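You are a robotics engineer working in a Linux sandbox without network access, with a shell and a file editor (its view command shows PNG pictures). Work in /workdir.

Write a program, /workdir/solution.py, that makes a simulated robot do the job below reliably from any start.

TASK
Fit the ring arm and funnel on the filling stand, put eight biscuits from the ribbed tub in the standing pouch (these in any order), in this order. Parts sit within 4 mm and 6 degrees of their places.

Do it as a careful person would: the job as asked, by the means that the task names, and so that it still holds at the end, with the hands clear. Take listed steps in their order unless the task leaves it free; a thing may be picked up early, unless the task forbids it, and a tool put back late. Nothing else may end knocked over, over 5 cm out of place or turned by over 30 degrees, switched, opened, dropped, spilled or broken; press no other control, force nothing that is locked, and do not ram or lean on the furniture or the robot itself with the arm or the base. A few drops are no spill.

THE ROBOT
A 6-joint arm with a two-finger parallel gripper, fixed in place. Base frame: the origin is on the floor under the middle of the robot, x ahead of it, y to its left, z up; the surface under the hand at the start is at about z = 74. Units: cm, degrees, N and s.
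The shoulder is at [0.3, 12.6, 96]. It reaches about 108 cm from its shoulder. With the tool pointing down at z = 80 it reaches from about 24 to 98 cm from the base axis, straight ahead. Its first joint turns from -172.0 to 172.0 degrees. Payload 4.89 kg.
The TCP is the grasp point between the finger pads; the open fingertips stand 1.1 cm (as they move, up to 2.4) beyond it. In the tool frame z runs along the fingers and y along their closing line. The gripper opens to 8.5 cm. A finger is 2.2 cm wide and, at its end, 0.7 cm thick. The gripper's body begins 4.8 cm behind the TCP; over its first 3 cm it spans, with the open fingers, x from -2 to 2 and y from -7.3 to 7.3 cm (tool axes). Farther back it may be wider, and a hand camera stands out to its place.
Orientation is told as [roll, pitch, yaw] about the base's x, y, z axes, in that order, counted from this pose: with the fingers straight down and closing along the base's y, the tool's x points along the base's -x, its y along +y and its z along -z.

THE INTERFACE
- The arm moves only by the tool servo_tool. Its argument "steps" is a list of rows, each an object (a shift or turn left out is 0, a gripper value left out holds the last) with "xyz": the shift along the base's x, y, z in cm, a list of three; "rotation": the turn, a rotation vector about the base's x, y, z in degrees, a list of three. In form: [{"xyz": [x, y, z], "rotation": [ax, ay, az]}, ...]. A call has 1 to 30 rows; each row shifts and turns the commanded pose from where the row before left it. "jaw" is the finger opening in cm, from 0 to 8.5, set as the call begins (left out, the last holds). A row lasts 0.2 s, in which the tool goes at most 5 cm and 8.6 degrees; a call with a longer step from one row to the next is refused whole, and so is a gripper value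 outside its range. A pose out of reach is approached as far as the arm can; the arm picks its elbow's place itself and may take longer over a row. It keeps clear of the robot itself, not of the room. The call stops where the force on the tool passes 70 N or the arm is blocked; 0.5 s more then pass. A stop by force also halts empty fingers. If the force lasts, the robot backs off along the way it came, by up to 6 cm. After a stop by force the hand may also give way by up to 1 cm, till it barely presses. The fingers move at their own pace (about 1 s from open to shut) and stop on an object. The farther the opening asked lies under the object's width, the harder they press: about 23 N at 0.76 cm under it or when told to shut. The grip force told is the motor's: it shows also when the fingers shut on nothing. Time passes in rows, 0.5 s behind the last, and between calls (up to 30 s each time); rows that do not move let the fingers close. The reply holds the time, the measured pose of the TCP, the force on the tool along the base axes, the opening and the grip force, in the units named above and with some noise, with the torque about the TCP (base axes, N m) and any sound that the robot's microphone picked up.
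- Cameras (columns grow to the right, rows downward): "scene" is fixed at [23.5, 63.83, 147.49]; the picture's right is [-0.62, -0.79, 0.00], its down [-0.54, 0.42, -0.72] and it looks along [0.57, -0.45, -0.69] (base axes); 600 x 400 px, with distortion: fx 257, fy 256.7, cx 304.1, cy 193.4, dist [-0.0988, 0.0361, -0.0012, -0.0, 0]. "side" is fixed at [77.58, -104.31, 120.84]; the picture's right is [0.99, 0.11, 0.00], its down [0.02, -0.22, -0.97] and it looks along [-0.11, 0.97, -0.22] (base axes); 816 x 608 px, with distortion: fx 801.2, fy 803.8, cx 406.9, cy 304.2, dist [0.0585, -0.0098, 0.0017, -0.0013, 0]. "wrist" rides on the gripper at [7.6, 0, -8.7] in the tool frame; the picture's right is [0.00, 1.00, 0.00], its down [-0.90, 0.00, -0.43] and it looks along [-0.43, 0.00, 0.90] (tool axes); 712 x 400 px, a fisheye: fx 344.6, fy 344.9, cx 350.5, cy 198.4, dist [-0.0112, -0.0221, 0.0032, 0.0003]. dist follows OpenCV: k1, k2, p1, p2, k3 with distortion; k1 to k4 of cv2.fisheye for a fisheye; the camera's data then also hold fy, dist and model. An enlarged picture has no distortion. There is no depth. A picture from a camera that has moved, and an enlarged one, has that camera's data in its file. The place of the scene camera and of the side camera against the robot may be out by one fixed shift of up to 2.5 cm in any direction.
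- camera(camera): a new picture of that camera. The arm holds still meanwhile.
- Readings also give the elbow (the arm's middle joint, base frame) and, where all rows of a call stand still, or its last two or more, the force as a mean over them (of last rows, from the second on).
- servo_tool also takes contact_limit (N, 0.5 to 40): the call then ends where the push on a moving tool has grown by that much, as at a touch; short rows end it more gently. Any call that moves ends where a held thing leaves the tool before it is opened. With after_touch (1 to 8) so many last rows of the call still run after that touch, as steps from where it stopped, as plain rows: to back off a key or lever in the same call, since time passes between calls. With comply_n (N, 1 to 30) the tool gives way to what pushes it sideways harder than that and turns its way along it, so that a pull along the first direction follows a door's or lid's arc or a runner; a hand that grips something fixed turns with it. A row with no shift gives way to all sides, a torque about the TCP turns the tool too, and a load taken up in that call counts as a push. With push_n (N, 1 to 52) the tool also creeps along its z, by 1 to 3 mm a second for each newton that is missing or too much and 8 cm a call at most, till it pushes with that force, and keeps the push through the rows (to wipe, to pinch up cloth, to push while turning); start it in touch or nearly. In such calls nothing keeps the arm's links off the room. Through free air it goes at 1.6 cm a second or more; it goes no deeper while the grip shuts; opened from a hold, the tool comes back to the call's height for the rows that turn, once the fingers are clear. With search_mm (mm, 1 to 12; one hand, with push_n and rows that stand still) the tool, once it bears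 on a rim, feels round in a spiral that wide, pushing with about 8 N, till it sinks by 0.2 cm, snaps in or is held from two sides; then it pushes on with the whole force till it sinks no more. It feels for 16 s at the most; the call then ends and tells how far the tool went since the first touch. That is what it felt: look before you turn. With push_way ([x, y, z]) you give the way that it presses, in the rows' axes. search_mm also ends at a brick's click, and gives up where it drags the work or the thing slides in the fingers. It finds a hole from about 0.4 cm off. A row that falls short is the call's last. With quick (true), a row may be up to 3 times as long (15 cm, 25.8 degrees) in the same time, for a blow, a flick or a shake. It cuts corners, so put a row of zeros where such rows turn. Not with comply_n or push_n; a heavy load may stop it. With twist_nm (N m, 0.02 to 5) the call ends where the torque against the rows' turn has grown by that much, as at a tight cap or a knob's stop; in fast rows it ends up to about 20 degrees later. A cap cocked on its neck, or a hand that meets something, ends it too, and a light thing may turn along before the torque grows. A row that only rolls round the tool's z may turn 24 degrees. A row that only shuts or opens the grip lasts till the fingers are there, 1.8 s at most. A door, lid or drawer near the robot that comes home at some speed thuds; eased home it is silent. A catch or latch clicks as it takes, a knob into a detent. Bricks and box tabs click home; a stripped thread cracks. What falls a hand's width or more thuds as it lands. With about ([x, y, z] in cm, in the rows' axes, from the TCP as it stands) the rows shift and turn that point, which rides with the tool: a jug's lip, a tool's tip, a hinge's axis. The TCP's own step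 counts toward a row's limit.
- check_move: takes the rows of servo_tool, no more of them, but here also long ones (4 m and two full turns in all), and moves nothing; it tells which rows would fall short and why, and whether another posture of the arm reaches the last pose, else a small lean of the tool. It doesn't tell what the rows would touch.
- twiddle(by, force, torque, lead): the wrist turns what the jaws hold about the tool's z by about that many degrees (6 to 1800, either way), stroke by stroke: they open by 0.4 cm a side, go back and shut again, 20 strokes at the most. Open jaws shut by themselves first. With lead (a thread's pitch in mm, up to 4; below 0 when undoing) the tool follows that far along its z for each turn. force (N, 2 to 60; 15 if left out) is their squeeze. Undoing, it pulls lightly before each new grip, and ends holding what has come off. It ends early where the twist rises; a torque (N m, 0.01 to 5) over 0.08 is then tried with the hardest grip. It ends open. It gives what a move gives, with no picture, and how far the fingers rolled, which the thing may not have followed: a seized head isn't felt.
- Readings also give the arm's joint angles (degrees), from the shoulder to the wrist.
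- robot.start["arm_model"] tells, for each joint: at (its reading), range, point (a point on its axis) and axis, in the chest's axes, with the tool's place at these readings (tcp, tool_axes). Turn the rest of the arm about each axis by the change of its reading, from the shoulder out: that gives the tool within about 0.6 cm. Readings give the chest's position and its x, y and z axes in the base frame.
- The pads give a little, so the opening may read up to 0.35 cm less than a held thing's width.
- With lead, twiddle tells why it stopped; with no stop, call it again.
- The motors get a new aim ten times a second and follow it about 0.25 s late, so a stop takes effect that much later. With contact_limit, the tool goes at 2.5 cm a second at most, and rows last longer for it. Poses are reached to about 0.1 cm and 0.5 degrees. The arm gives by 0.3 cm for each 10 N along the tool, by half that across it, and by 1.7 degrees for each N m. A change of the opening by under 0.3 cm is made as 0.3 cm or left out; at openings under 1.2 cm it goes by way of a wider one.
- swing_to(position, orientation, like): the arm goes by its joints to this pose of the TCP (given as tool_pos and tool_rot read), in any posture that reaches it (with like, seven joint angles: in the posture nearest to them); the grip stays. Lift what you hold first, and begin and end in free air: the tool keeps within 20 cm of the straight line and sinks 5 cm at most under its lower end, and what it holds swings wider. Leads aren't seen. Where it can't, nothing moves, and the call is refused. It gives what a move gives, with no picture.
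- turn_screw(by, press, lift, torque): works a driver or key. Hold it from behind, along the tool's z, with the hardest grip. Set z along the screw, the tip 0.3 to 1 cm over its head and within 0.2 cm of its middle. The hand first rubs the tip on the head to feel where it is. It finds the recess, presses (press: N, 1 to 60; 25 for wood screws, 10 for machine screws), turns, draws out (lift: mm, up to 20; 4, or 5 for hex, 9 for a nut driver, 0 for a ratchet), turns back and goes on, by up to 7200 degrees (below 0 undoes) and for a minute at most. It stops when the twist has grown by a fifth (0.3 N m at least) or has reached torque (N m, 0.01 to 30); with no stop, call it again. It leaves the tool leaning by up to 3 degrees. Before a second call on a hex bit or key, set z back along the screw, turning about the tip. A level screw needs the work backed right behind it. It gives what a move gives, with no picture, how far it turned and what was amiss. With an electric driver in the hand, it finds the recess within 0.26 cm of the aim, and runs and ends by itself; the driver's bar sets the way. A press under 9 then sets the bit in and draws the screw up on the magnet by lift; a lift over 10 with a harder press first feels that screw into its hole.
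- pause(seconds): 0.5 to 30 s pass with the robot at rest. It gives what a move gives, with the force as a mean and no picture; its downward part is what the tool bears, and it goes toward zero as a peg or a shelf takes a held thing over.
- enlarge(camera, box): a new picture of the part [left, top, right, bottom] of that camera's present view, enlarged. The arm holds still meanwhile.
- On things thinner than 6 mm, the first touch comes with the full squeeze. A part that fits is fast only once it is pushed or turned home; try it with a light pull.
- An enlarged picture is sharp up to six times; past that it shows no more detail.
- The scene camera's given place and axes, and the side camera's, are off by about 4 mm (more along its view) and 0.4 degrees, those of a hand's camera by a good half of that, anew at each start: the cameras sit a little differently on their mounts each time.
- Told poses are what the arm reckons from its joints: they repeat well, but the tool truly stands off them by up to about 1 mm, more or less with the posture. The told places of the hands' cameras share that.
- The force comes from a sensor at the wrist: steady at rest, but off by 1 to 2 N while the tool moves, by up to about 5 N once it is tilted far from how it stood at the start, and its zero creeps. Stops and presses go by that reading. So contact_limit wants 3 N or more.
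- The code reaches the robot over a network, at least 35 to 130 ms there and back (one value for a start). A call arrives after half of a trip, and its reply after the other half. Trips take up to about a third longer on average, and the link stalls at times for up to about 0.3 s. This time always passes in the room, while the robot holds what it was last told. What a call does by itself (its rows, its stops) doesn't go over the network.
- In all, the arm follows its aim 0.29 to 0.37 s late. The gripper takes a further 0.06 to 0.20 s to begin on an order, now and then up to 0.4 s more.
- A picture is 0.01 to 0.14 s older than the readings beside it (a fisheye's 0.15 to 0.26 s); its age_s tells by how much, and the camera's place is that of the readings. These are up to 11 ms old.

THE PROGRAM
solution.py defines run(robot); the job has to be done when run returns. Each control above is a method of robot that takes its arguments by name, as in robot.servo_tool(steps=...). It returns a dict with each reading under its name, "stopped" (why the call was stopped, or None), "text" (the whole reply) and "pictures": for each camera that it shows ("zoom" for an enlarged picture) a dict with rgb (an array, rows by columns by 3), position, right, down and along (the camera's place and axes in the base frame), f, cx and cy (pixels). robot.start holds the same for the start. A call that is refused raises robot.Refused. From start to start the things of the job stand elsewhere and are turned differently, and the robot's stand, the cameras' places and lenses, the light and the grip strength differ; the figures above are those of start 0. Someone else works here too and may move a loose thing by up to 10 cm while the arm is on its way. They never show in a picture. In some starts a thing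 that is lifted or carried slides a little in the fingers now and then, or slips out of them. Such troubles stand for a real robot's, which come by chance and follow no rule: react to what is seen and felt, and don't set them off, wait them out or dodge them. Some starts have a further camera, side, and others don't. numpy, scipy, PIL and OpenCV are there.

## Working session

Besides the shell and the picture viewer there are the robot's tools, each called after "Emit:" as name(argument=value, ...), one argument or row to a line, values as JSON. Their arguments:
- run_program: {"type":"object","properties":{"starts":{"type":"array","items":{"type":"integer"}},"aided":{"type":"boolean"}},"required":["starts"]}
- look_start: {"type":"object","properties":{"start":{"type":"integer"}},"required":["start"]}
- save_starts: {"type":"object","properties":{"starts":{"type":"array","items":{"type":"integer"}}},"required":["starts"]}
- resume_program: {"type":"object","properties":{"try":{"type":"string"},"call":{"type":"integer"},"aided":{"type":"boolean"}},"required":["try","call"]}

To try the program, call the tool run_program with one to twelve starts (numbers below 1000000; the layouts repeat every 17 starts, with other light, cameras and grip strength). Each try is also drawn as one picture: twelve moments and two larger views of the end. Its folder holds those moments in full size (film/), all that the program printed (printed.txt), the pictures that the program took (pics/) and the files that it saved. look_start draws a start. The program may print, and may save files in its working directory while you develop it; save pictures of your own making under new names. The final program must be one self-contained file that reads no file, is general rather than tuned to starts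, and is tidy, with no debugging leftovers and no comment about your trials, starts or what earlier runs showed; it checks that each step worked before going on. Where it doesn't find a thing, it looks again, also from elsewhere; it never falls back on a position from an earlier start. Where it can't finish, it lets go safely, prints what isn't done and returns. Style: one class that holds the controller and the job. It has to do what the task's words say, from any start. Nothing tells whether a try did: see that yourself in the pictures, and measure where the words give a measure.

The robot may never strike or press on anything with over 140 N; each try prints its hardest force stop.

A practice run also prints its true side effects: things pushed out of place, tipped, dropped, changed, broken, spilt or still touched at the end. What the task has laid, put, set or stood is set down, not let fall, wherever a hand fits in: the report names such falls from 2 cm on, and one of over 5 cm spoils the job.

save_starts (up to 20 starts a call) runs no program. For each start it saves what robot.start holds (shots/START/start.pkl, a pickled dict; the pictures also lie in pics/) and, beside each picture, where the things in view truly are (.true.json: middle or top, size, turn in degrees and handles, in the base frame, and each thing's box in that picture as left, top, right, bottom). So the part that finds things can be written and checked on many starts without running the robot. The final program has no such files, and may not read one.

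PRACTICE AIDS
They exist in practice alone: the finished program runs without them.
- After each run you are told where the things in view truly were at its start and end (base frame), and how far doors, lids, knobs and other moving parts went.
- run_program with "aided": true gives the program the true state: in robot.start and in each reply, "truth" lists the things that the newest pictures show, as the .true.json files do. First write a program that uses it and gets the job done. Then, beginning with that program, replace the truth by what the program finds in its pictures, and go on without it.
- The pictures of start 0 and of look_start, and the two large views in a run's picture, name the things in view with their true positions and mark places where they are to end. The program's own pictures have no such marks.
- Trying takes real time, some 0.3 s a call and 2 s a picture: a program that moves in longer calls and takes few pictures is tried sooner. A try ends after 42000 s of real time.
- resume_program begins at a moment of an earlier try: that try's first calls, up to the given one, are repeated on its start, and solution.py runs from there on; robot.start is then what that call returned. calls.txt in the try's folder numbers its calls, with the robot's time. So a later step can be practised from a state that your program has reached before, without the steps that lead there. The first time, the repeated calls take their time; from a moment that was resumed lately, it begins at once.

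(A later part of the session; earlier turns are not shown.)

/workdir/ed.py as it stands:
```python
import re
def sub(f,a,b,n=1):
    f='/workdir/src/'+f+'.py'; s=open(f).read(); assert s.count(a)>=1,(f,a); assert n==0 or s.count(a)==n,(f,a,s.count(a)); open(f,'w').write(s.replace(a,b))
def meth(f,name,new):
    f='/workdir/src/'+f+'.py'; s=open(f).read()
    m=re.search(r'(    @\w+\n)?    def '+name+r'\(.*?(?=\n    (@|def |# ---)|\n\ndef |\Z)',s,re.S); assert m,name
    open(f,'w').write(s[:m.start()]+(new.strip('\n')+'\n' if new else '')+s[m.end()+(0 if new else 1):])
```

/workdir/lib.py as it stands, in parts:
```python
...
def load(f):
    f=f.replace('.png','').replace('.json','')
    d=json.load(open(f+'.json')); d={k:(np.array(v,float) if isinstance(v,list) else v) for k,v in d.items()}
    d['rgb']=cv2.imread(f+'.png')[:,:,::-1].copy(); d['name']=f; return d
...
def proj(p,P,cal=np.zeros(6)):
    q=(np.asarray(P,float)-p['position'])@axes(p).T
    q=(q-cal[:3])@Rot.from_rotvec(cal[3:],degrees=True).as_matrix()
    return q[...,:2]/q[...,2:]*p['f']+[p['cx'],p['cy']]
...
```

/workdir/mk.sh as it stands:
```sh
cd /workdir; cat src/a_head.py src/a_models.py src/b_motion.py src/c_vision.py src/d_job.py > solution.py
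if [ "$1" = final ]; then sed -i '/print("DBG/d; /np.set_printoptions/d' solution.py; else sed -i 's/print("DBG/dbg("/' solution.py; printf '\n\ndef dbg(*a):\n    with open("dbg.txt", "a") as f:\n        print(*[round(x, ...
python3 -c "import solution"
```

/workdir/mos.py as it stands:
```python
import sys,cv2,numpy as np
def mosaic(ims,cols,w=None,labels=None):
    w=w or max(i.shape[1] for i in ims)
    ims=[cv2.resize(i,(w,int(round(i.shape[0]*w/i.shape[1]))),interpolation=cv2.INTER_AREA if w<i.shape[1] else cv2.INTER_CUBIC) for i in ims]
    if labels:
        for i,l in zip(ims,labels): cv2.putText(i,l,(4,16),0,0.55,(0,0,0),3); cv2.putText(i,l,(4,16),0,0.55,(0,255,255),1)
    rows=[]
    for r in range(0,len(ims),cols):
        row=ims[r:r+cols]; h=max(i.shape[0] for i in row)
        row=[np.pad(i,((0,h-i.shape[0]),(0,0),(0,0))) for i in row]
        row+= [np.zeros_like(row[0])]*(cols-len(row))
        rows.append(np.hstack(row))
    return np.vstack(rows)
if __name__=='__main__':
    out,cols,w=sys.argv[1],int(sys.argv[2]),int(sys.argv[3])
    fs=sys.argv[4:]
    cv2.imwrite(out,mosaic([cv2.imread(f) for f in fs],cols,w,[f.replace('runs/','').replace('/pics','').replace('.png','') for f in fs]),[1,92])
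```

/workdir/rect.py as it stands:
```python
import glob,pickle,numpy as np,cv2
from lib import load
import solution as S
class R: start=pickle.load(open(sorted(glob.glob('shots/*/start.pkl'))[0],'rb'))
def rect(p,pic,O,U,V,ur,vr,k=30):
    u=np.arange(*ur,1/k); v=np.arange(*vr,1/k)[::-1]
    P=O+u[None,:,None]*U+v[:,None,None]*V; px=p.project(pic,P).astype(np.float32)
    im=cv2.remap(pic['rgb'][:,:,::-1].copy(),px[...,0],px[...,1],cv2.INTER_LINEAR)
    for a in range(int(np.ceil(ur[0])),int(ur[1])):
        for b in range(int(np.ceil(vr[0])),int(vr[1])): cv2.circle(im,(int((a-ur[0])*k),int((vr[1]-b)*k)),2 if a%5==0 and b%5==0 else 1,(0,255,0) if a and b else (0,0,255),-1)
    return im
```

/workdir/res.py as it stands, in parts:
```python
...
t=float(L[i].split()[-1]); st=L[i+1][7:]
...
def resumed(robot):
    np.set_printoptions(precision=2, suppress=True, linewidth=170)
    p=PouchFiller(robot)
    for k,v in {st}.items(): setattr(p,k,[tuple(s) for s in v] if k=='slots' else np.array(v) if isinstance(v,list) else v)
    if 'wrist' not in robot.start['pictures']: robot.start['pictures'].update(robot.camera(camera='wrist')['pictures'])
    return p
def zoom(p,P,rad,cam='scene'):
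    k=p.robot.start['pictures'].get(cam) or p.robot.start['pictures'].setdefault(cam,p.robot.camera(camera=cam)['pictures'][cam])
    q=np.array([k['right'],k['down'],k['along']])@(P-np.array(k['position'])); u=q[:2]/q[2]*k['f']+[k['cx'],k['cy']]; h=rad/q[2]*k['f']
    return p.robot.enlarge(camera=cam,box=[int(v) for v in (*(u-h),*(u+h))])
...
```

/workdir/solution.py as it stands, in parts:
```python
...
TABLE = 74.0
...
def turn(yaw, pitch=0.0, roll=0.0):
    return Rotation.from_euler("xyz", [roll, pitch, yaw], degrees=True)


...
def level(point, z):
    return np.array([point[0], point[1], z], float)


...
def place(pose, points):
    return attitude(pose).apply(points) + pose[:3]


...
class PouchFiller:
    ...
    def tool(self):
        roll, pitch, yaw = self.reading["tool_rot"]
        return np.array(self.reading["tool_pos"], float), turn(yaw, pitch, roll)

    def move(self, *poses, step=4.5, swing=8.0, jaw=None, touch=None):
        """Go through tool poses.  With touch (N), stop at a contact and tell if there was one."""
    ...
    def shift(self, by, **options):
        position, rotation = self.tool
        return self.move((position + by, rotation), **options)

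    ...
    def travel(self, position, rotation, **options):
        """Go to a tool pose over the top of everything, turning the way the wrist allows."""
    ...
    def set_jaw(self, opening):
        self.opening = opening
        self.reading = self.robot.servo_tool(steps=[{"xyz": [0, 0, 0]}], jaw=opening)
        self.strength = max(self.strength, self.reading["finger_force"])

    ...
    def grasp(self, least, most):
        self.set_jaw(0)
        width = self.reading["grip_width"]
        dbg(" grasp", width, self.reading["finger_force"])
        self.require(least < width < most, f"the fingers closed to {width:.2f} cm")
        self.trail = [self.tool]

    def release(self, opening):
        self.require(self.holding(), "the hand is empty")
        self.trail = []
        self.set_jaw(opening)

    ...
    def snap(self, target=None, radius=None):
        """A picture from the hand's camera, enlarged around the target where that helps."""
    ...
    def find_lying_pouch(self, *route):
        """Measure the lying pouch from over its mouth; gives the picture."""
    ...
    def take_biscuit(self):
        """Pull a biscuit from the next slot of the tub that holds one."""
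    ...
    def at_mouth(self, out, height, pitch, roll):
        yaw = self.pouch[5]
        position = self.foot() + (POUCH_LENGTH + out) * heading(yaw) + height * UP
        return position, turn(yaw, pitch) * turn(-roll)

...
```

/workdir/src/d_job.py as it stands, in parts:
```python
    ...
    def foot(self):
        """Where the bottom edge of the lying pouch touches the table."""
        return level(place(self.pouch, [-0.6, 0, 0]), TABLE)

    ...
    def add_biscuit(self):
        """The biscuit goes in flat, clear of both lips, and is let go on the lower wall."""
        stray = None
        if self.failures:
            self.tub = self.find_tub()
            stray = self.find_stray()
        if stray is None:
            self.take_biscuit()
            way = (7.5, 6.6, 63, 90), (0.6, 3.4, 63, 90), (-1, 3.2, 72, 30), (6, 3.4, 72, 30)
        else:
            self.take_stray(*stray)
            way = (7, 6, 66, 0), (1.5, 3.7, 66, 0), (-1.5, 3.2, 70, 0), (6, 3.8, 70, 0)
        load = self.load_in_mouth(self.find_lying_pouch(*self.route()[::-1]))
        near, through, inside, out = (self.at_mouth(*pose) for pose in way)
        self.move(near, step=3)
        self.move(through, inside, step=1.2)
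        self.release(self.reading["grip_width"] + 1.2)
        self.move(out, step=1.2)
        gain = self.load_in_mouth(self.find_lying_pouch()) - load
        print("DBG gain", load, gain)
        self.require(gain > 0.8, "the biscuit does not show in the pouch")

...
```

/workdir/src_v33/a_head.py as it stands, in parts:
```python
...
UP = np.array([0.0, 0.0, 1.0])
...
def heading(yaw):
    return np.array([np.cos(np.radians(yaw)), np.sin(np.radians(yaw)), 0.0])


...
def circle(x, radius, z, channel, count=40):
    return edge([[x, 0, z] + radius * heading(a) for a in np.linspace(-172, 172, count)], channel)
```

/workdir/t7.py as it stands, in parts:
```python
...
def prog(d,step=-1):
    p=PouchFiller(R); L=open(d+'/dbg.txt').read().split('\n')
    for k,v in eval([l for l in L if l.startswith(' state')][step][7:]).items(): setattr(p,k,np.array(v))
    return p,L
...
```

View /workdir/v/a.jpg

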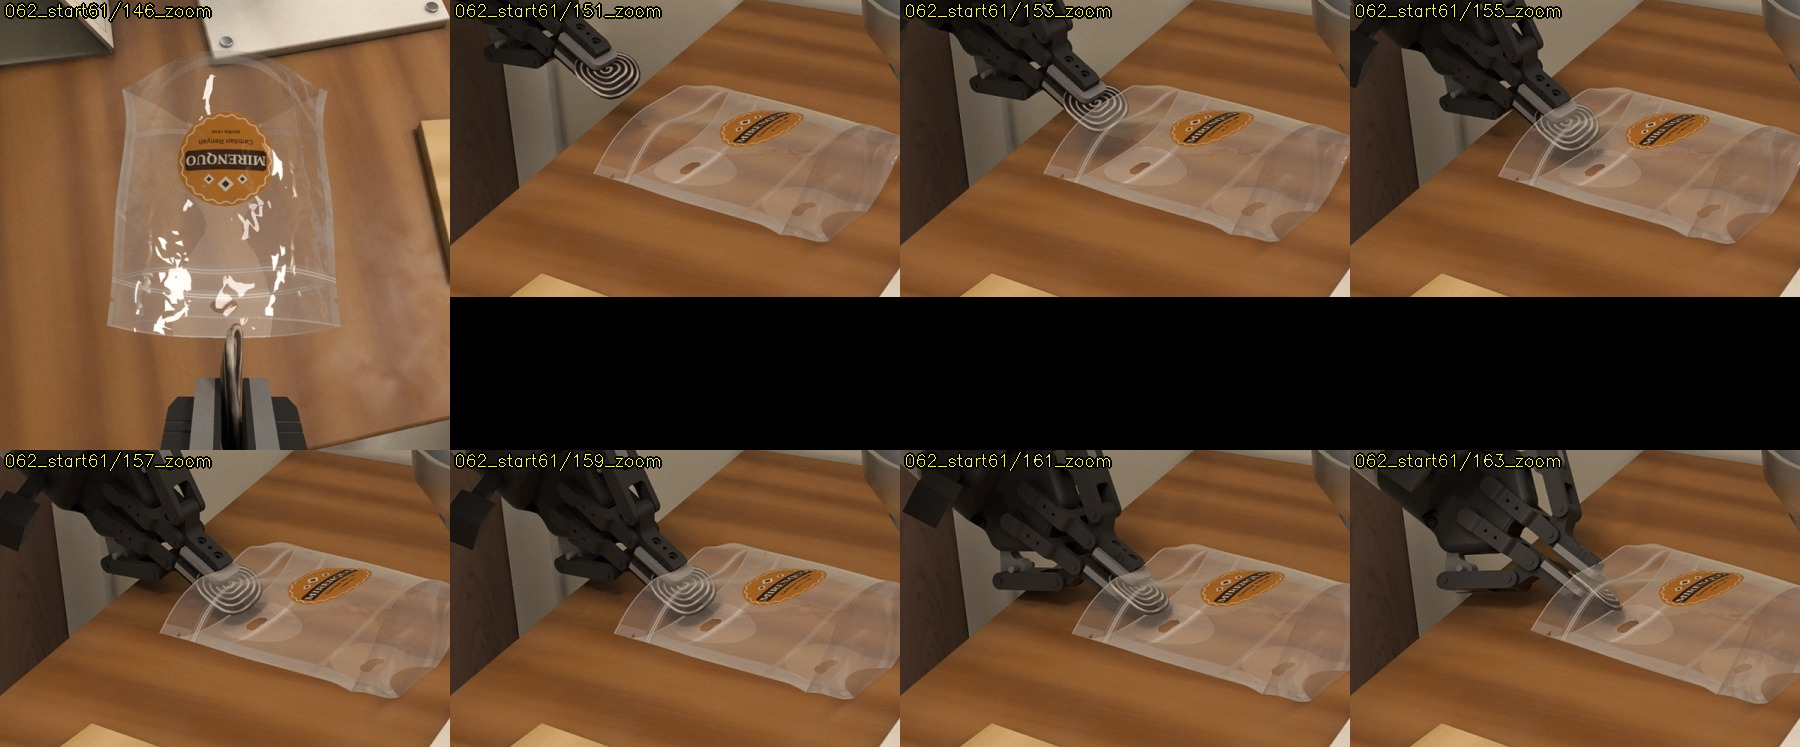

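```bash
cd /workdir; cat lib.py | head -30; cat t7.py; cat runs/062_start61/dbg.txt; grep -A1 "biscuit 1 in" runs/061_start61/dbg.txt
```

```text
import json,cv2,numpy as np
from scipy.spatial.transform import Rotation as Rot
from scipy.optimize import least_squares
from scipy import ndimage as ndi
from mos import mosaic
np.set_printoptions(precision=3,suppress=True,linewidth=160)
def load(f):
    f=f.replace('.png','').replace('.json','')
    d=json.load(open(f+'.json')); d={k:(np.array(v,float) if isinstance(v,list) else v) for k,v in d.items()}
    d['rgb']=cv2.imread(f+'.png')[:,:,::-1].copy(); d['name']=f; return d
def axes(p): return np.array([p['right'],p['down'],p['along']])
def proj(p,P,cal=np.zeros(6)):
    q=(np.asarray(P,float)-p['position'])@axes(p).T
    q=(q-cal[:3])@Rot.from_rotvec(cal[3:],degrees=True).as_matrix()
    return q[...,:2]/q[...,2:]*p['f']+[p['cx'],p['cy']]
def tri(obs,cal=np.zeros(6),x0=(70,0,80)):
    r=least_squares(lambda P:np.concatenate([proj(p,P,cal)-u for p,u in obs]),x0); return r.x,np.abs(r.fun).max()
def back(p,u,z):
    d=np.r_[(np.asarray(u,float)-[p['cx'],p['cy']])/p['f'],1]@axes(p); return p['position']+d*(z-p['position'][2])/d[2]
def seg(a,b,n=12,m=0.12):
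    a,b=np.array(a,float),np.array(b,float); t=np.linspace(m,1-m,n)[:,None]
    return a+(b-a)*t, np.tile((b-a)/np.linalg.norm(b-a),(n,1))
def cat(L): return np.vstack([a for a,b in L]),np.vstack([b for a,b in L])
def edges(p,u,n,w):
    if 'sm' not in p: p['sm']=cv2.GaussianBlur(np.sqrt(p['rgb'].astype(np.float32)),(0,0),1.0)
    s=np.arange(-w,w+.01,.5); q=(u[:,None]+n[:,None]*s[None,:,None]).astype(np.float32)
    v=cv2.remap(p['sm'],q[...,0],q[...,1],cv2.INTER_LINEAR,borderMode=cv2.BORDER_REPLICATE)
    g=np.linalg.norm(np.gradient(v,axis=1),axis=2); g=ndi.gaussian_filter1d(g,1.0,axis=1)
    i=g[:,1:-1].argmax(1)+1; r=np.arange(len(u)); a,b,c=g[r,i-1],g[r,i],g[r,i+1]
    d=s[i]+.5*np.clip(.5*(a-c)/np.minimum(a-2*b+c,-1e-9),-1,1)
from rect import *
from solution import *
import re
np.set_printoptions(precision=2,suppress=True,linewidth=170)
def prog(d,step=-1):
    p=PouchFiller(R); L=open(d+'/dbg.txt').read().split('\n')
    for k,v in eval([l for l in L if l.startswith(' state')][step][7:]).items(): setattr(p,k,np.array(v))
    return p,L
if __name__=='__main__':
  for d in sorted(glob.glob('runs/033_*')):
    p,L=prog(d); tubs=[np.array(re.search(r'\[(.*?)\]',l).group(1).split(),float) for l in L if l.startswith(' tub')]
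    P=[q for q in map(load,sorted(glob.glob(d+'/pics/*wrist.png'))) if abs(q['position'][2]-95.2)<.3 and gap(q['position'],tubs[0])<14]
    full,empty=[],[]
    for n,(pic,tub) in enumerate(zip(P,tubs)):
        for k,slot in enumerate(SLOTS):
            x=np.linspace(-1.5,1.5,15)
            strip=[place(tub,np.c_[slot[0]+x,slot[1]+y+0*x,2.0+0*x]) for y in np.linspace(-.7,.5,13)]
            g=np.median(np.sort(p.sample(pic,GREY,p.project(pic,strip)),axis=0)[-3])
            rim=np.nanmedian(p.sample(pic,GREY,p.project(pic,place(tub,TUB[:48,:3]-.5*TUB[:48,3:6])[None])))
            if abs(slot[1]-SLOTS[n][1])<5: (full if k>=n else empty).append((g,g-rim))
    print(d,np.nanmin(full,0),np.nanmedian(full,0),np.nanmax(empty,0),np.nanmedian(empty,0))
 tub [ 82.96  -3.27  74.     0.     0.   -44.86] 0.58 (-3.2, 6.1) 0.3
 grasp 0.68 16.5
 lying [ 0.76 -0.18  2.4 ] [ -0.18   0.   122.49] 0.81 0.62
 step put biscuit 1 in 175.6
 state {'stand': [77.861, 22.723, 74.0, 0.0, 0.0, 44.948], 'bias': [-0.262, -0.163, 0.342, 0.222, -0.009, -0.021], 'tub': [82.4, -3.2, 74.0, 0.0, 0.0, -43.052], 'pouch': [69.494, 36.587, 76.4, -0.9, 0.0, 122.656], 'slots': [[-3.2, 6.1], [-3.2, 2.03], [-3.2, -2.03], [-3.2, -6.1], [3.2, 6.1], [3.2, 2.03], [3.2, -2.03], [3.2, -6.1]], 'opening': 2.5, 'strength': 42.1}
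```

```bash
cd /workdir; cat > t9.py <<'EOT'
from t7 import *
import lib
p,L=prog('runs/061_start61',6); p.pouch=np.array([69.53,36.57,76.4,0,0,122.49])
ims=[]
for n in (151,155,159):
    q=lib.load(f'runs/062_start61/pics/{n}_zoom'); im=cv2.resize(q['rgb'][:,:,::-1],None,fx=2,fy=2,interpolation=cv2.INTER_CUBIC)
    if n==151:
      for y in (-6.5,0,6.5):
        for z in range(0,8):
            u=lib.proj(q,p.foot()+15.5*heading(p.pouch[5])+y*heading(p.pouch[5]+90)+z*UP)*2
            cv2.circle(im,tuple(int(v) for v in u),2,(0,255,0),-1); cv2.putText(im,str(z),tuple(int(v)+3 for v in u),0,.4,(0,255,0))
    ims.append(im[:, :int(im.shape[1]*.7)]); print(im.shape)
cv2.imwrite('v/a.jpg',np.hstack(ims[:2]))
EOT
python3 t9.py
```

```text
(792, 1200, 3)
(792, 1200, 3)
(792, 1200, 3)
```

View /workdir/v/a.jpg

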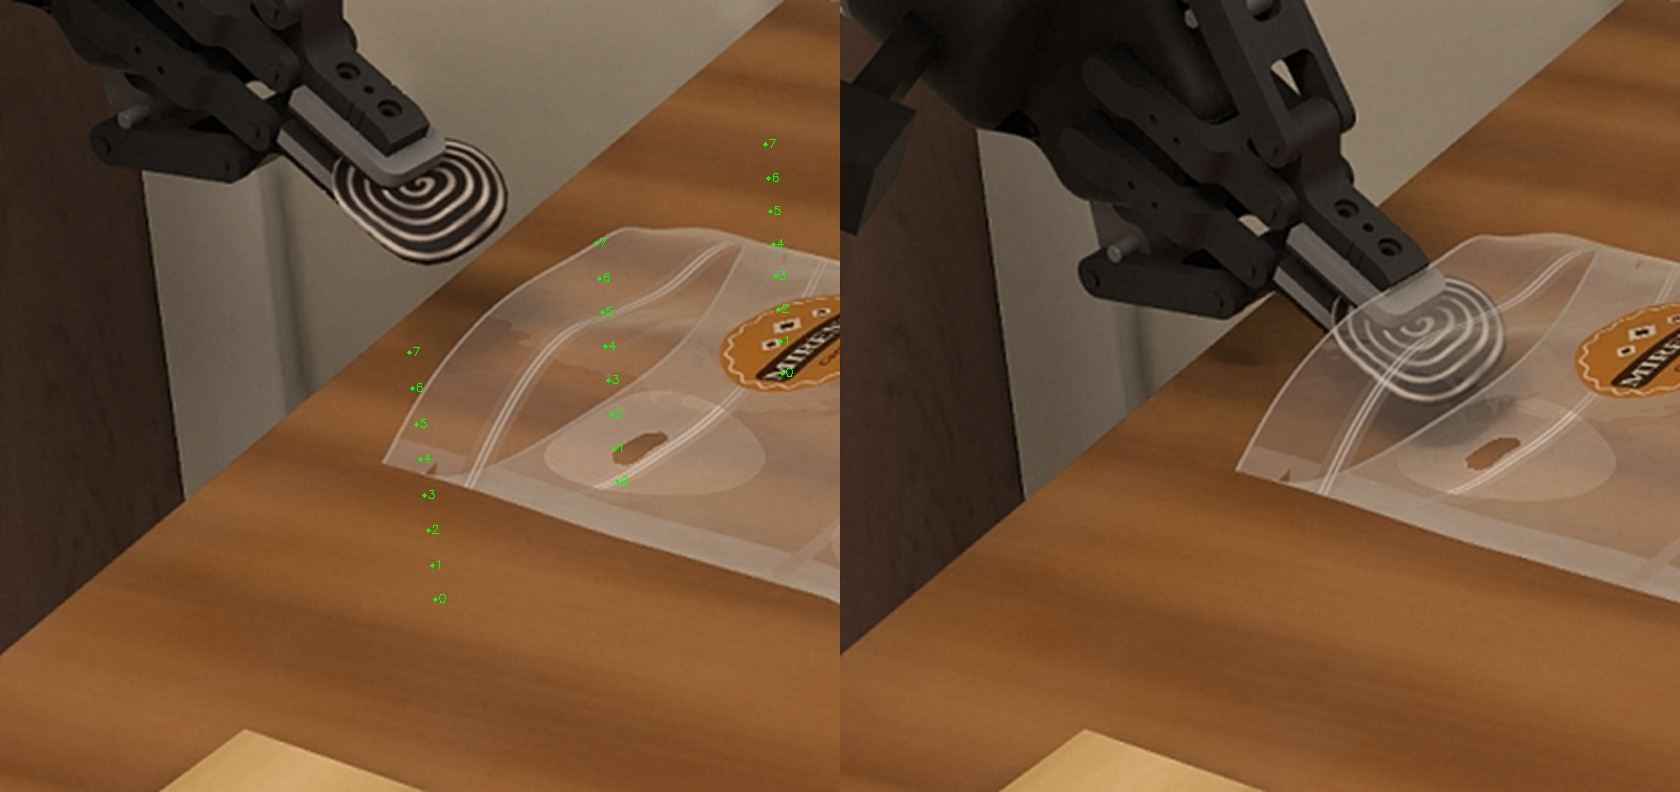

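```bash
cd /workdir; sh mk.sh; python3 res.py 061_start61 "biscuit 1"; cat >> solution.py <<'EOT'
def tell(p,tag):
    r=p.robot.camera(camera='scene')
    T=r['truth']; R=turn(-p.pouch[5]); f=p.foot()
    pos=p.tool[0]
    b=min([t for t in T if t['name']=='biscuit'],key=lambda t:np.linalg.norm(t['centre']-pos),default=None)
    q=[t for t in T if 'pouch' in t['name']]
    print(tag,'bisc',None if b is None else R.apply(b['centre']-f),'pouch',R.apply(q[0]['centre']-f))
def run(robot):
    p=resumed(robot)
    p.take_biscuit()
    route=p.route()[::-1]
    ways=[[(2.2,3.5,63,90),(1,3.4,63,90),(-1,3.2,72,30)],
          [(2,3.4,63,90),(-1,3.2,72,30)],
          [(2,3.7,63,90),(-1,3.5,72,30)],
          [(2,3.4,63,90),(-1.4,3.2,75,30)],
          [(2,3.4,63,90),(-1,3.2,72,30)]]
    for way in ways:
        p.find_lying_pouch(*route); route=()
        near=p.at_mouth(7.5,6.6,63,90)
        p.move(near,step=3); tell(p,'near')
        for w in way:
            p.move(p.at_mouth(*w),step=1.2); tell(p,'   '+str(w))
        if way is not ways[-1]: p.move(*[p.at_mouth(*w) for w in way[-2::-1]],near,step=1.2)
    p.release(p.reading['grip_width']+1.2); tell(p,'open')
    p.move(p.at_mouth(6,3.4,72,30),step=1.2); tell(p,'out')
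EOT
```

```text
 step put biscuit 1 in 175.6 call 104
```

Emit:
resume_program(
  try="061_start61",
  call=104,
  aided=true,
)

```text
start 61: the program ran to its end; ended at 274 s after 66 calls; force stops 0; side effects: fill pouch was pushed out of place; picture: runs/063_start61/film.png
truly, at the start (base frame, cm): ring arm middle [47.4, 27.9, 76.4], turned -53.0 degrees; wide funnel middle [69.7, 42.9, 78.3], turned 146.0 degrees; biscuit middle [80.8, -9.8, 76.3], turned -55.0 degrees; standing pouch middle [71.4, 16.3, 82.0]; biscuit middle [87.0, -4.6, 76.3], turned -44.0 degrees; biscuit middle [85.2, 2.8, 76.4], turned -43.0 degrees; biscuit middle [79.5, -2.9, 76.4], turned -43.0 degrees; biscuit middle [89.2, -1.3, 76.3], turned -55.0 degrees; biscuit middle [81.7, 0.6, 76.3], turned -54.0 degrees; biscuit middle [76.6, -5.6, 76.3], turned -44.0 degrees; biscuit middle [84.1, -7.4, 76.3], turned -44.0 degrees; ring rest middle [47.3, 27.8, 75.0], turned -53.0 degrees
truly, at the end (base frame, cm): ring arm middle [73.2, 18.1, 95.2], turned -45.0 degrees; wide funnel middle [71.4, 16.3, 95.2], turned 146.0 degrees; biscuit middle [64.5, 46.9, 74.4], turned -11.0 degrees; standing pouch middle [67.0, 41.4, 76.8]; biscuit middle [87.0, -4.6, 76.3], turned -44.0 degrees; biscuit middle [76.6, -5.6, 76.3], turned -44.0 degrees; biscuit middle [79.5, -2.9, 76.4], turned -43.0 degrees; biscuit middle [89.2, -1.3, 76.3], turned -55.0 degrees; biscuit middle [81.7, 0.6, 76.3], turned -54.0 degrees; biscuit middle [84.1, -7.4, 76.3], turned -44.0 degrees; biscuit middle [80.8, -9.8, 76.3], turned -55.0 degrees; ring rest middle [47.3, 27.8, 75.0], turned -53.0 degrees
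truly, parts that move: light switch rocker turns from -7 (shut) to 7 (open) degrees: 7 at the start, 7 to 7 on the way, 7 at the end
near bisc [20.7  -0.41  5.6 ] pouch [ 7.3  -0.04  2.8 ]
   (2.2, 3.5, 63, 90) bisc [15.49 -0.4   2.4 ] pouch [ 7.3  -0.04  2.8 ]
   (1, 3.4, 63, 90) bisc [14.18 -0.4   2.3 ] pouch [ 7.3  -0.04  2.8 ]
   (-1, 3.2, 72, 30) bisc [12.21 -0.33  2.2 ] pouch [ 7.11 -0.15  2.9 ]
near bisc [20.73 -0.43  5.5 ] pouch [ 7.29 -0.13  2.8 ]
   (2, 3.4, 63, 90) bisc [15.29 -0.48  2.3 ] pouch [ 7.29 -0.13  2.8 ]
   (-1, 3.2, 72, 30) bisc [12.17 -0.21  2.2 ] pouch [ 7.06 -0.11  2.9 ]
near bisc [20.72 -0.38  5.4 ] pouch [ 7.3  -0.07  2.8 ]
   (2, 3.7, 63, 90) bisc [15.16 -0.42  2.7 ] pouch [ 7.3  -0.07  2.8 ]
   (-1, 3.5, 72, 30) bisc [12.26 -0.26  2.4 ] pouch [ 7.16 -0.11  2.9 ]
near bisc [20.65 -0.39  5.5 ] pouch [ 7.32 -0.05  2.8 ]
   (2, 3.4, 63, 90) bisc [15.23 -0.46  2.3 ] pouch [ 7.32 -0.05  2.8 ]
   (-1.4, 3.2, 75, 30) bisc [11.7  -0.21  2.2 ] pouch [ 6.74 -0.07  2.8 ]
near bisc [20.74 -0.44  5.6 ] pouch [ 7.37 -0.11  2.8 ]
   (2, 3.4, 63, 90) bisc [15.24 -0.39  2.3 ] pouch [ 7.37 -0.11  2.8 ]
   (-1, 3.2, 72, 30) bisc [12.2  -0.37  2.1 ] pouch [ 7.1  -0.19  2.9 ]
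open bisc [12.2  -0.15  1.8 ] pouch [ 7.01 -0.37  3.  ]
out bisc [13.09 -0.61  0.4 ] pouch [ 7.05 -0.28  2.8 ]
```

```bash
cd /workdir; python3 - <<'EOT'
from ed import *
sub('d_job','(7.5, 6.6, 63, 90), (0.6, 3.4, 63, 90)','(7.5, 6.6, 63, 90), (2, 3.4, 63, 90)')
EOT
grep -v state runs/061_start73/dbg.txt | awk '/stand the pouch up/{f=1} f' | head -40; tail -60 runs/061_start73/calls.txt | head -5; ls runs/061_start73/pics | grep png | tail -22 | tr '\n' ' '; for s in 61 62 63 64 65 66 67 68 69 74 75; do echo -n "$s: "; grep -v state runs/061_start$s/dbg.txt | awk '/stand the pouch up/{f=1} /put the pouch back/{f=0} f&&(/score/||/label/)' | tr '\n' ';' | sed 's/  */ /g'; echo; done
```

```text
 step stand the pouch up 613.9
 grasp 0.16 32.7
 score 0.6
 label [ 0.46 -1.03  0.    0.    0.    9.28] 0.6 0.65
 score 0.53
 label [ 0.35 -0.92  0.1   1.22 -2.21  7.78] 0.53 0.7
 step put the pouch back 640.6
 grasp 0.16 32.6
 trouble the pouch is caught 651.6 [56.91 32.62 84.06] 0.16 32.9 None
 step put the pouch back 660.3
 lying [-6.65 -1.29  2.4 ] [  1.31   0.   123.42] 0.31 0.18
 lying [-9.24 -2.4   2.4 ] [-10.59   0.   128.4 ] 0.3 0.32
 score 0.45
 score 0.52
 label [ 0.62 -1.15  0.   -1.22  2.21  0.99] 0.52 0.46
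 score 0.4
 score 0.44
 trouble the standing pouch is not to be seen 685.0 [43.78 36.05 93.84] 8.52 0.1 None
 step put the pouch back 687.7
 lying [-6.62 -1.89  2.4 ] [  1.53   0.   124.35] 0.3 0.17
 lying [-8.77 -2.69  2.4 ] [  7.26   0.   137.21] 0.3 0.26
 score 0.43
 score 0.49
 label [ 0.65 -1.15  0.   -1.22  2.21  1.23] 0.49 0.47
 score 0.43
 score 0.44
 trouble the standing pouch is not to be seen 710.9 [43.75 35.91 93.88] 8.52 0.1 None
 step put the pouch back 713.5
 lying [-6.76 -1.21  2.4 ] [  2.62   0.   120.09] 0.29 0.11
 lying [-9.21 -2.64  2.4 ] [ -9.21   0.   129.56] 0.31 0.3
 score 0.42
 score 0.49
 label [ 0.65 -1.14  0.   -1.22  2.21  1.01] 0.49 0.47
 score 0.4
 score 0.46
 label [-0.06 -2.73  0.09  1.38 -0.46 33.84] 0.46 0.37
 trouble the standing pouch is not to be seen 736.3 [43.78 36.01 93.96] 8.52 0.2 None
 step put the pouch back 739.0
 lying [-6.75 -1.22  2.4 ] [  4.33   0.   120.05] 0.3 0.15
 lying [-9.22 -2.67  2.4 ] [-10.86   0.   130.5 ] 0.32 0.3
354 691.9 s pause
355 692.0 s enlarge
356 693.6 s servo_tool
357 694.7 s pause
358 694.8 s enlarge
388_zoom.png 391_zoom.png 394_zoom.png 397_zoom.png 403_zoom.png 406_zoom.png 409_zoom.png 412_zoom.png 415_zoom.png 418_zoom.png 423_zoom.png 426_zoom.png 430_zoom.png 433_zoom.png 436_zoom.png 439_zoom.png 444_zoom.png 447_zoom.png 450_zoom.png 453_zoom.png 456_zoom.png 460_zoom.png 61:  score 0.66; label [ 0.14 0.12 0. 0. 0. -6.07] 0.66 0.81; score 0.61; label [ 0.05 0.1 -0.11 1.13 -1.98 -5.52] 0.61 0.76;
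62:  score 0.66; label [ 0.03 -0.84 0. 0. 0. 8.81] 0.66 0.81; score 0.65; label [-0.08 -0.79 0.14 0.53 -0.88 8.61] 0.65 0.76;
63:  score 0.62; label [-0.27 -0.39 0. 0. 0. 6.34] 0.62 0.72; score 0.56; label [-0.34 -0.33 0.07 0.53 -1. 6.02] 0.56 0.69;
64:  score 0.61; label [ 0.08 -0.31 0. 0. 0. 8.84] 0.61 0.66; score 0.51; label [ 0.15 -0.3 -0.2 -0.55 -0.48 8.29] 0.51 0.63;
65:  score 0.64; label [ 0.83 -0.73 0. 0. 0. -8.1 ] 0.64 0.76; score 0.67; label [ 0.86 -0.8 -0.02 -0.06 2.19 -8.62] 0.67 0.76;
66:  score 0.7; label [-0.08 -0.76 0. 0. 0. 13.01] 0.7 0.77; score 0.57; label [-0.04 -0.66 0.06 -0.45 -0.65 12.23] 0.57 0.65;
67:  score 0.65; label [ 0. -0.38 0. 0. 0. 5.63] 0.65 0.72; score 0.67; label [-0.11 -0.35 0.12 0.91 -0.71 5.63] 0.67 0.76;
68:  score 0.67; label [ 0.28 -0.71 0. 0. 0. 5.88] 0.67 0.73; score 0.68; label [ 0.19 -0.65 0.11 0.54 -0.65 5.93] 0.68 0.74;
69:  score 0.62; label [ 0.21 -0.4 0. 0. 0. 6.66] 0.62 0.7; score 0.44; score 0.63; label [ 0.26 -0.33 -0.06 -0.8 -0.96 6.44] 0.63 0.73;
74:  score 0.64; label [ 0.12 -0.54 0. 0. 0. 9.21] 0.64 0.82; score 0.45; score 0.56; label [ 0.11 -0.49 0.01 0.02 -1.25 8.84] 0.56 0.78;
75:  score 0.61; label [-0.57 -0.32 0. 0. 0. 9.34] 0.61 0.66; score 0.6; label [ 0.79 -1.63 -0.26 -1.55 -2.34 29.32] 0.6 0.41; score 0.6; label [-0.56 -0.37 -0.12 0.88 -0.95 8.85] 0.6 0.66;
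```

```bash
cd /workdir; grep -c "(2, 3.4, 63, 90)" src/d_job.py; awk '$2>=613 && $2<=690' runs/061_start73/calls.txt | tr '\n' ';'; python3 - <<'EOT'
import glob,json
for f in sorted(glob.glob('/workdir/runs/061_start73/pics/*zoom.json'))[-28:-18]:
    d=json.load(open(f)); print(f[-13:], [round(x,1) for x in d['position']],[round(x,2) for x in d['along']])
EOT
```

```text
1
311 613.9 s pause;312 614.1 s enlarge;313 618.1 s servo_tool;314 619.9 s servo_tool;315 623.2 s servo_tool;316 627.7 s servo_tool;317 629.2 s servo_tool;318 630.6 s servo_tool;319 635.4 s servo_tool;320 636.5 s pause;321 636.6 s enlarge;322 639.4 s servo_tool;323 640.6 s pause;324 640.7 s enlarge;325 646.5 s servo_tool;326 648.2 s servo_tool;327 650.4 s servo_tool;328 651.6 s servo_tool;329 652.7 s servo_tool;330 654.1 s servo_tool;331 658.4 s servo_tool;332 660.3 s servo_tool;333 664.8 s servo_tool;334 665.9 s pause;335 666.0 s enlarge;336 667.7 s servo_tool;337 668.8 s pause;338 668.9 s enlarge;339 671.1 s servo_tool;340 672.2 s pause;341 672.3 s enlarge;342 675.0 s servo_tool;343 676.1 s pause;344 676.2 s enlarge;345 679.3 s servo_tool;346 680.4 s pause;347 680.5 s enlarge;348 683.9 s servo_tool;349 685.0 s pause;350 685.1 s enlarge;351 686.1 s servo_tool;352 687.7 s servo_tool;350_zoom.json [51.8, 56.5, 101.5] [0.12, -0.25, -0.96]
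357_zoom.json [51.1, 56.3, 101.4] [0.13, -0.25, -0.96]
367_zoom.json [50.8, 54.0, 105.2] [0.22, -0.35, -0.91]
370_zoom.json [43.8, 44.7, 105.2] [0.37, -0.19, -0.91]
382_zoom.json [52.1, 55.9, 101.5] [0.13, -0.25, -0.96]
385_zoom.json [52.1, 55.8, 109.5] [0.13, -0.25, -0.96]
388_zoom.json [49.1, 51.4, 105.3] [0.27, -0.32, -0.91]
391_zoom.json [43.9, 45.3, 105.3] [0.37, -0.2, -0.91]
394_zoom.json [54.5, 53.4, 105.3] [0.18, -0.37, -0.91]
397_zoom.json [42.0, 36.3, 105.2] [0.41, -0.06, -0.91]
```

```bash
cd /workdir; P=runs/061_start73/pics; python3 mos.py v/a.jpg 3 560 $P/367_zoom.png $P/370_zoom.png $P/388_zoom.png $P/391_zoom.png $P/394_zoom.png $P/397_zoom.png
```

```text
(no output)
```

View /workdir/v/a.jpg

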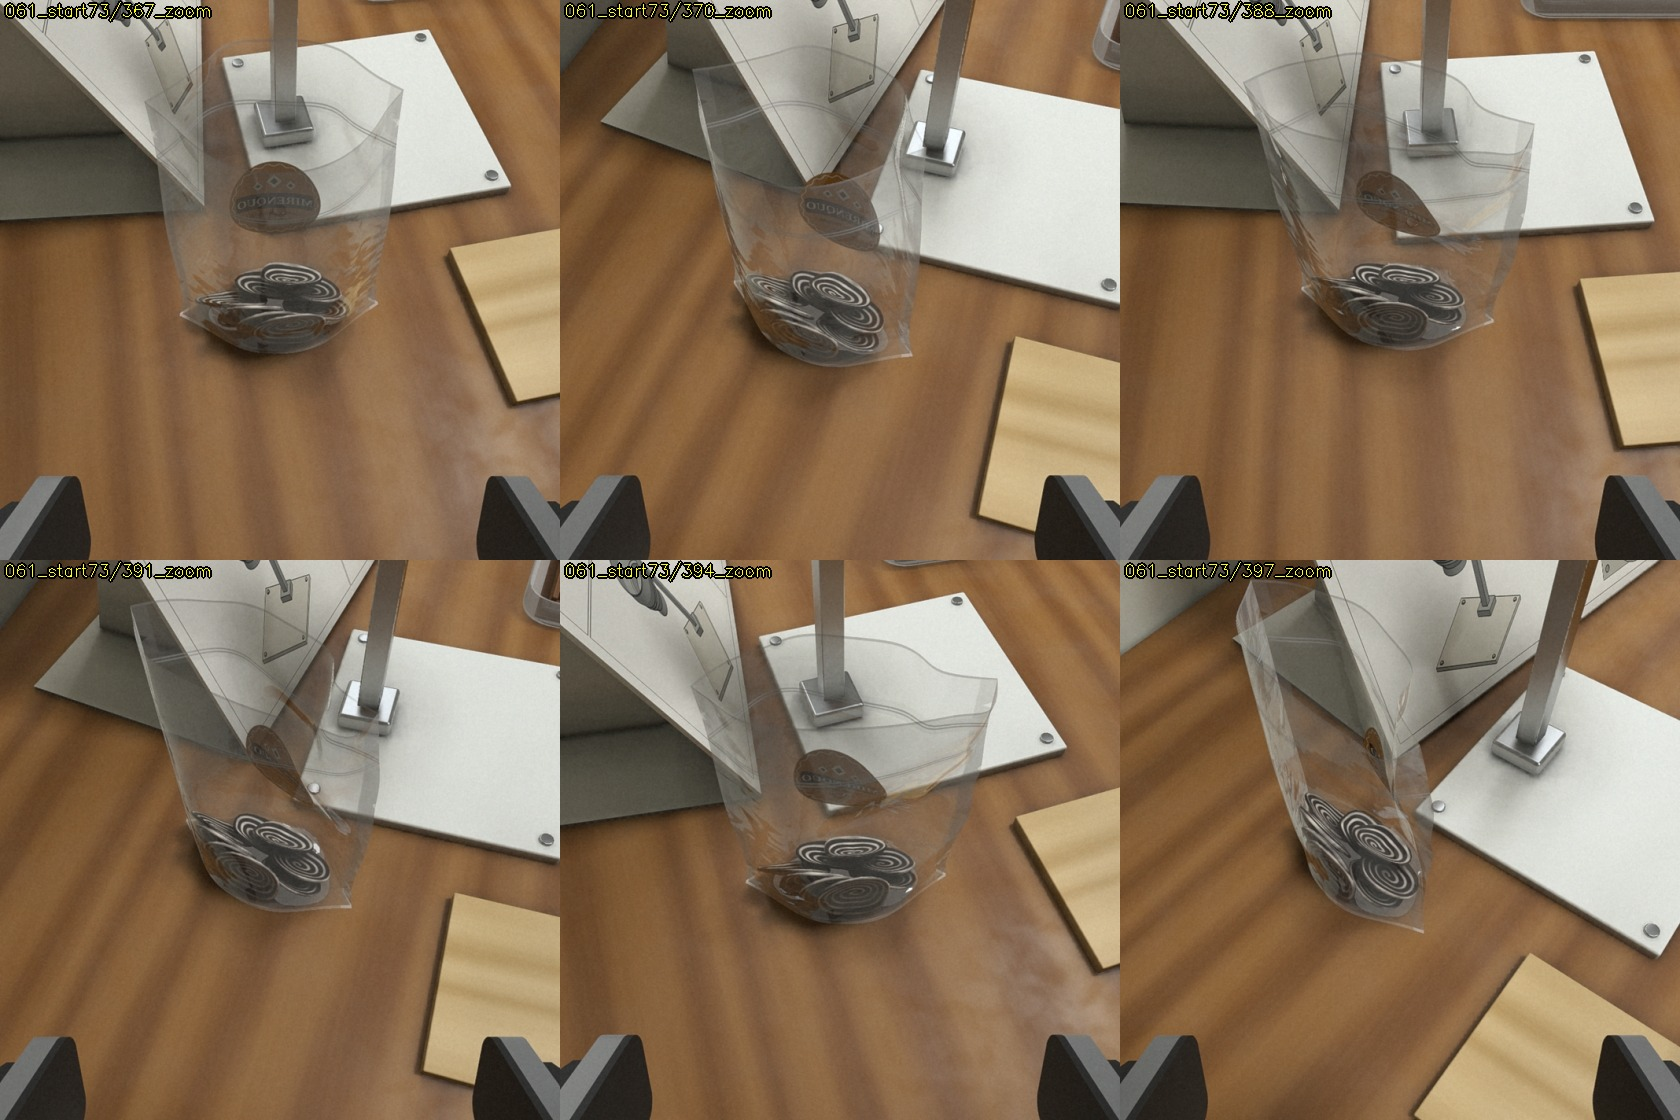

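```bash
cd /workdir; grep -l "caught" runs/*/dbg.txt; for d in $(grep -l "caught" runs/*/dbg.txt); do grep -B2 caught $d | grep -v state | cut -c1-150 | head -5; done; sh mk.sh; python3 res.py 061_start73 "put the pouch back"; cat >> solution.py <<'EOT'
def run(robot):
    p=self=resumed(robot)
    def tell(tag):
        r=zoom(p,p.pouch[:3]+8*UP,11); p.snap(seam,9)
        print(tag,p.tool[0],p.reading['contact_force'],p.reading['wrist_torque'],p.reading['grip_width'],[(t['centre'],t['size']) for t in r['truth'] if 'pouch' in t['name']])
    height=10
    side, rotation = heading(self.pouch[5] + 90), turn(self.pouch[5] - 90, -40)
    seam = level(place(self.pouch, [0, 6.9, height]), TABLE + height)
    self.travel(seam + 7 * side + 6 * UP, rotation, jaw=8.5)
    self.move((seam, rotation), step=2); tell('there')
    self.grasp(0.07, 0.6); tell('shut')
    print(self.shift(2.5*UP,step=1,touch=10),p.reading['text']); tell('lift')
    p.set_jaw(3); tell('open')
EOT
```

```text
runs/061_start73/dbg.txt
 grasp 0.16 32.6
 trouble the pouch is caught 651.6 [56.91 32.62 84.06] 0.16 32.9 None
 step put the pouch back 640.6 call 324
```

Emit:
resume_program(
  try="061_start73",
  call=324,
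  aided=true,
)

```text
start 73: the program crashed; ended at 650 s after 7 calls; force stops 0; side effects: fill pouch was pushed out of place; picture: runs/064_start73/film.png
truly, at the start (base frame, cm): ring arm middle [41.6, 30.8, 75.8], turned 37.0 degrees; wide funnel middle [65.7, 44.7, 78.3], turned -168.0 degrees; biscuit middle [68.8, -5.8, 76.4], turned -48.0 degrees; standing pouch middle [64.3, 16.3, 82.0]; biscuit middle [72.9, -10.8, 76.3], turned -49.0 degrees; biscuit middle [76.0, -8.2, 76.3], turned -49.0 degrees; biscuit middle [74.9, -0.7, 76.4], turned -48.0 degrees; biscuit middle [69.4, -12.8, 76.3], turned -60.0 degrees; biscuit middle [78.6, -5.1, 76.3], turned -60.0 degrees; biscuit middle [71.2, -2.6, 76.3], turned -59.0 degrees; biscuit middle [65.6, -8.2, 76.3], turned -49.0 degrees
truly, at the end (base frame, cm): ring arm middle [66.2, 18.1, 95.2], turned -45.0 degrees; wide funnel middle [64.4, 16.2, 95.2], turned -169.0 degrees; biscuit middle [60.3, 38.8, 76.2], turned 39.0 degrees; standing pouch middle [62.2, 36.8, 81.2]; biscuit middle [61.5, 38.8, 76.0], turned -74.0 degrees; biscuit middle [64.8, 38.5, 75.3], turned 30.0 degrees; biscuit middle [63.4, 36.2, 75.0], turned 30.0 degrees; biscuit middle [60.9, 34.9, 75.1], turned 36.0 degrees; biscuit middle [62.9, 39.1, 76.0], turned 63.0 degrees; biscuit middle [60.0, 36.0, 75.1], turned 15.0 degrees; biscuit middle [62.2, 35.2, 75.9], turned 40.0 degrees; ring rest middle [44.0, 24.2, 75.0], turned -45.0 degrees; leaflet middle [91.8, 21.4, 87.3], turned -53.0 degrees; ribbed tub middle [72.5, -6.7, 75.1], turned -50.0 degrees
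truly, parts that move: light switch rocker turns from -7 (shut) to 7 (open) degrees: 7 at the start, 7 to 7 on the way, 7 at the end
Traceback (most recent call last):
  File "solution.py", line 1041, in run
    self.move((seam, rotation), step=2); tell('there')
                                         ~~~~^^^^^^^^^
  File "solution.py", line 1036, in tell
    print(tag,p.tool[0],p.reading['contact_force'],p.reading['wrist_torque'],p.reading['grip_width'],[(t['centre'],t['size']) for t in r['truth'] if 'pouch' in t['name']])
                                                                                                                   ~^^^^^^^^
KeyError: 'size'
```

```bash
cd /workdir; sed -i "s/(t\['centre'\],t\['size'\])/t['centre']/" solution.py
```

```text
(no output)
```

Emit:
resume_program(
  try="061_start73",
  call=324,
  aided=true,
)

```text
start 73: the program ran to its end; ended at 659 s after 19 calls; force stops 0; side effects: fill pouch was pushed out of place; fill pouch is still touched; picture: runs/065_start73/film.png
truly, at the start (base frame, cm): ring arm middle [41.6, 30.8, 75.8], turned 37.0 degrees; wide funnel middle [65.7, 44.7, 78.3], turned -168.0 degrees; biscuit middle [68.8, -5.8, 76.4], turned -48.0 degrees; standing pouch middle [64.3, 16.3, 82.0]; biscuit middle [72.9, -10.8, 76.3], turned -49.0 degrees; biscuit middle [76.0, -8.2, 76.3], turned -49.0 degrees; biscuit middle [74.9, -0.7, 76.4], turned -48.0 degrees; biscuit middle [69.4, -12.8, 76.3], turned -60.0 degrees; biscuit middle [78.6, -5.1, 76.3], turned -60.0 degrees; biscuit middle [71.2, -2.6, 76.3], turned -59.0 degrees; biscuit middle [65.6, -8.2, 76.3], turned -49.0 degrees
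truly, at the end (base frame, cm): ring arm middle [66.2, 18.1, 95.2], turned -45.0 degrees; wide funnel middle [64.4, 16.2, 95.2], turned -169.0 degrees; biscuit middle [60.7, 38.2, 76.2], turned 29.0 degrees; standing pouch middle [61.9, 35.7, 81.3]; biscuit middle [62.1, 38.1, 76.0], turned -89.0 degrees; biscuit middle [64.6, 37.3, 75.6], turned 23.0 degrees; biscuit middle [63.2, 35.3, 75.1], turned 21.0 degrees; biscuit middle [59.8, 34.3, 75.3], turned 34.0 degrees; biscuit middle [63.3, 38.1, 76.1], turned 51.0 degrees; biscuit middle [59.9, 35.2, 74.7], turned 3.0 degrees; biscuit middle [62.1, 34.4, 75.6], turned 35.0 degrees; ring rest middle [44.0, 24.2, 75.0], turned -45.0 degrees; leaflet middle [91.8, 21.4, 87.3], turned -53.0 degrees; ribbed tub middle [72.5, -6.7, 75.1], turned -50.0 degrees
there [56.97 32.51 83.97] [-0.8, -2.5, -0.3] [0.26, -0.06, 0.12] 8.48 [[62.2, 36.8, 81.2]]
shut [56.97 32.51 83.97] [-0.9, -2.5, -0.1] [0.29, -0.04, 0.13] 0.16 [[63.2, 36.3, 81.4]]
False clock: 654.9
tool_pos: [56.94, 32.52, 86.47]
tool_rot: [-0.2, -40.1, 35.6]
contact_force: [-0.5, -2.3, -0.7]
wrist_torque: [0.27, -0.04, 0.11]
grip_width: 0.16
finger_force: 32.4
joint angles: [14.2, 25.6, 0.0, 129.3, 193.0, 76.6, -16.6]
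elbow: [23.59, 5.21, 134.32]
joints allow a turn about the tool's z of: [190.0, -150.0]
chest position: [0.0, -0.0, 96.01]
chest axes: [[1.0, 0.0, 0.0], [0.0, 1.0, 0.0], [0.0, 0.0, 1.0]]
lift [56.95 32.52 86.47] [-0.6, -2.0, -0.8] [0.27, -0.07, 0.09] 0.16 [[63.0, 36.6, 83.6]]
open [56.95 32.51 86.47] [-0.6, -2.2, -0.4] [0.26, -0.07, 0.08] 3.04 [[61.9, 35.7, 81.3]]
```

```bash
cd /workdir; P=runs/065_start73/pics; ls $P | grep png | tr '\n' ' '; python3 mos.py v/a.jpg 4 460 $(ls $P/*zoom.png | tail -8)
```

```text
372_zoom.png 373_wrist.png 376_scene.png 377_zoom.png 379_wrist.png 381_zoom.png 383_wrist.png 385_zoom.png 387_wrist.png 389_zoom.png 391_wrist.png 
```

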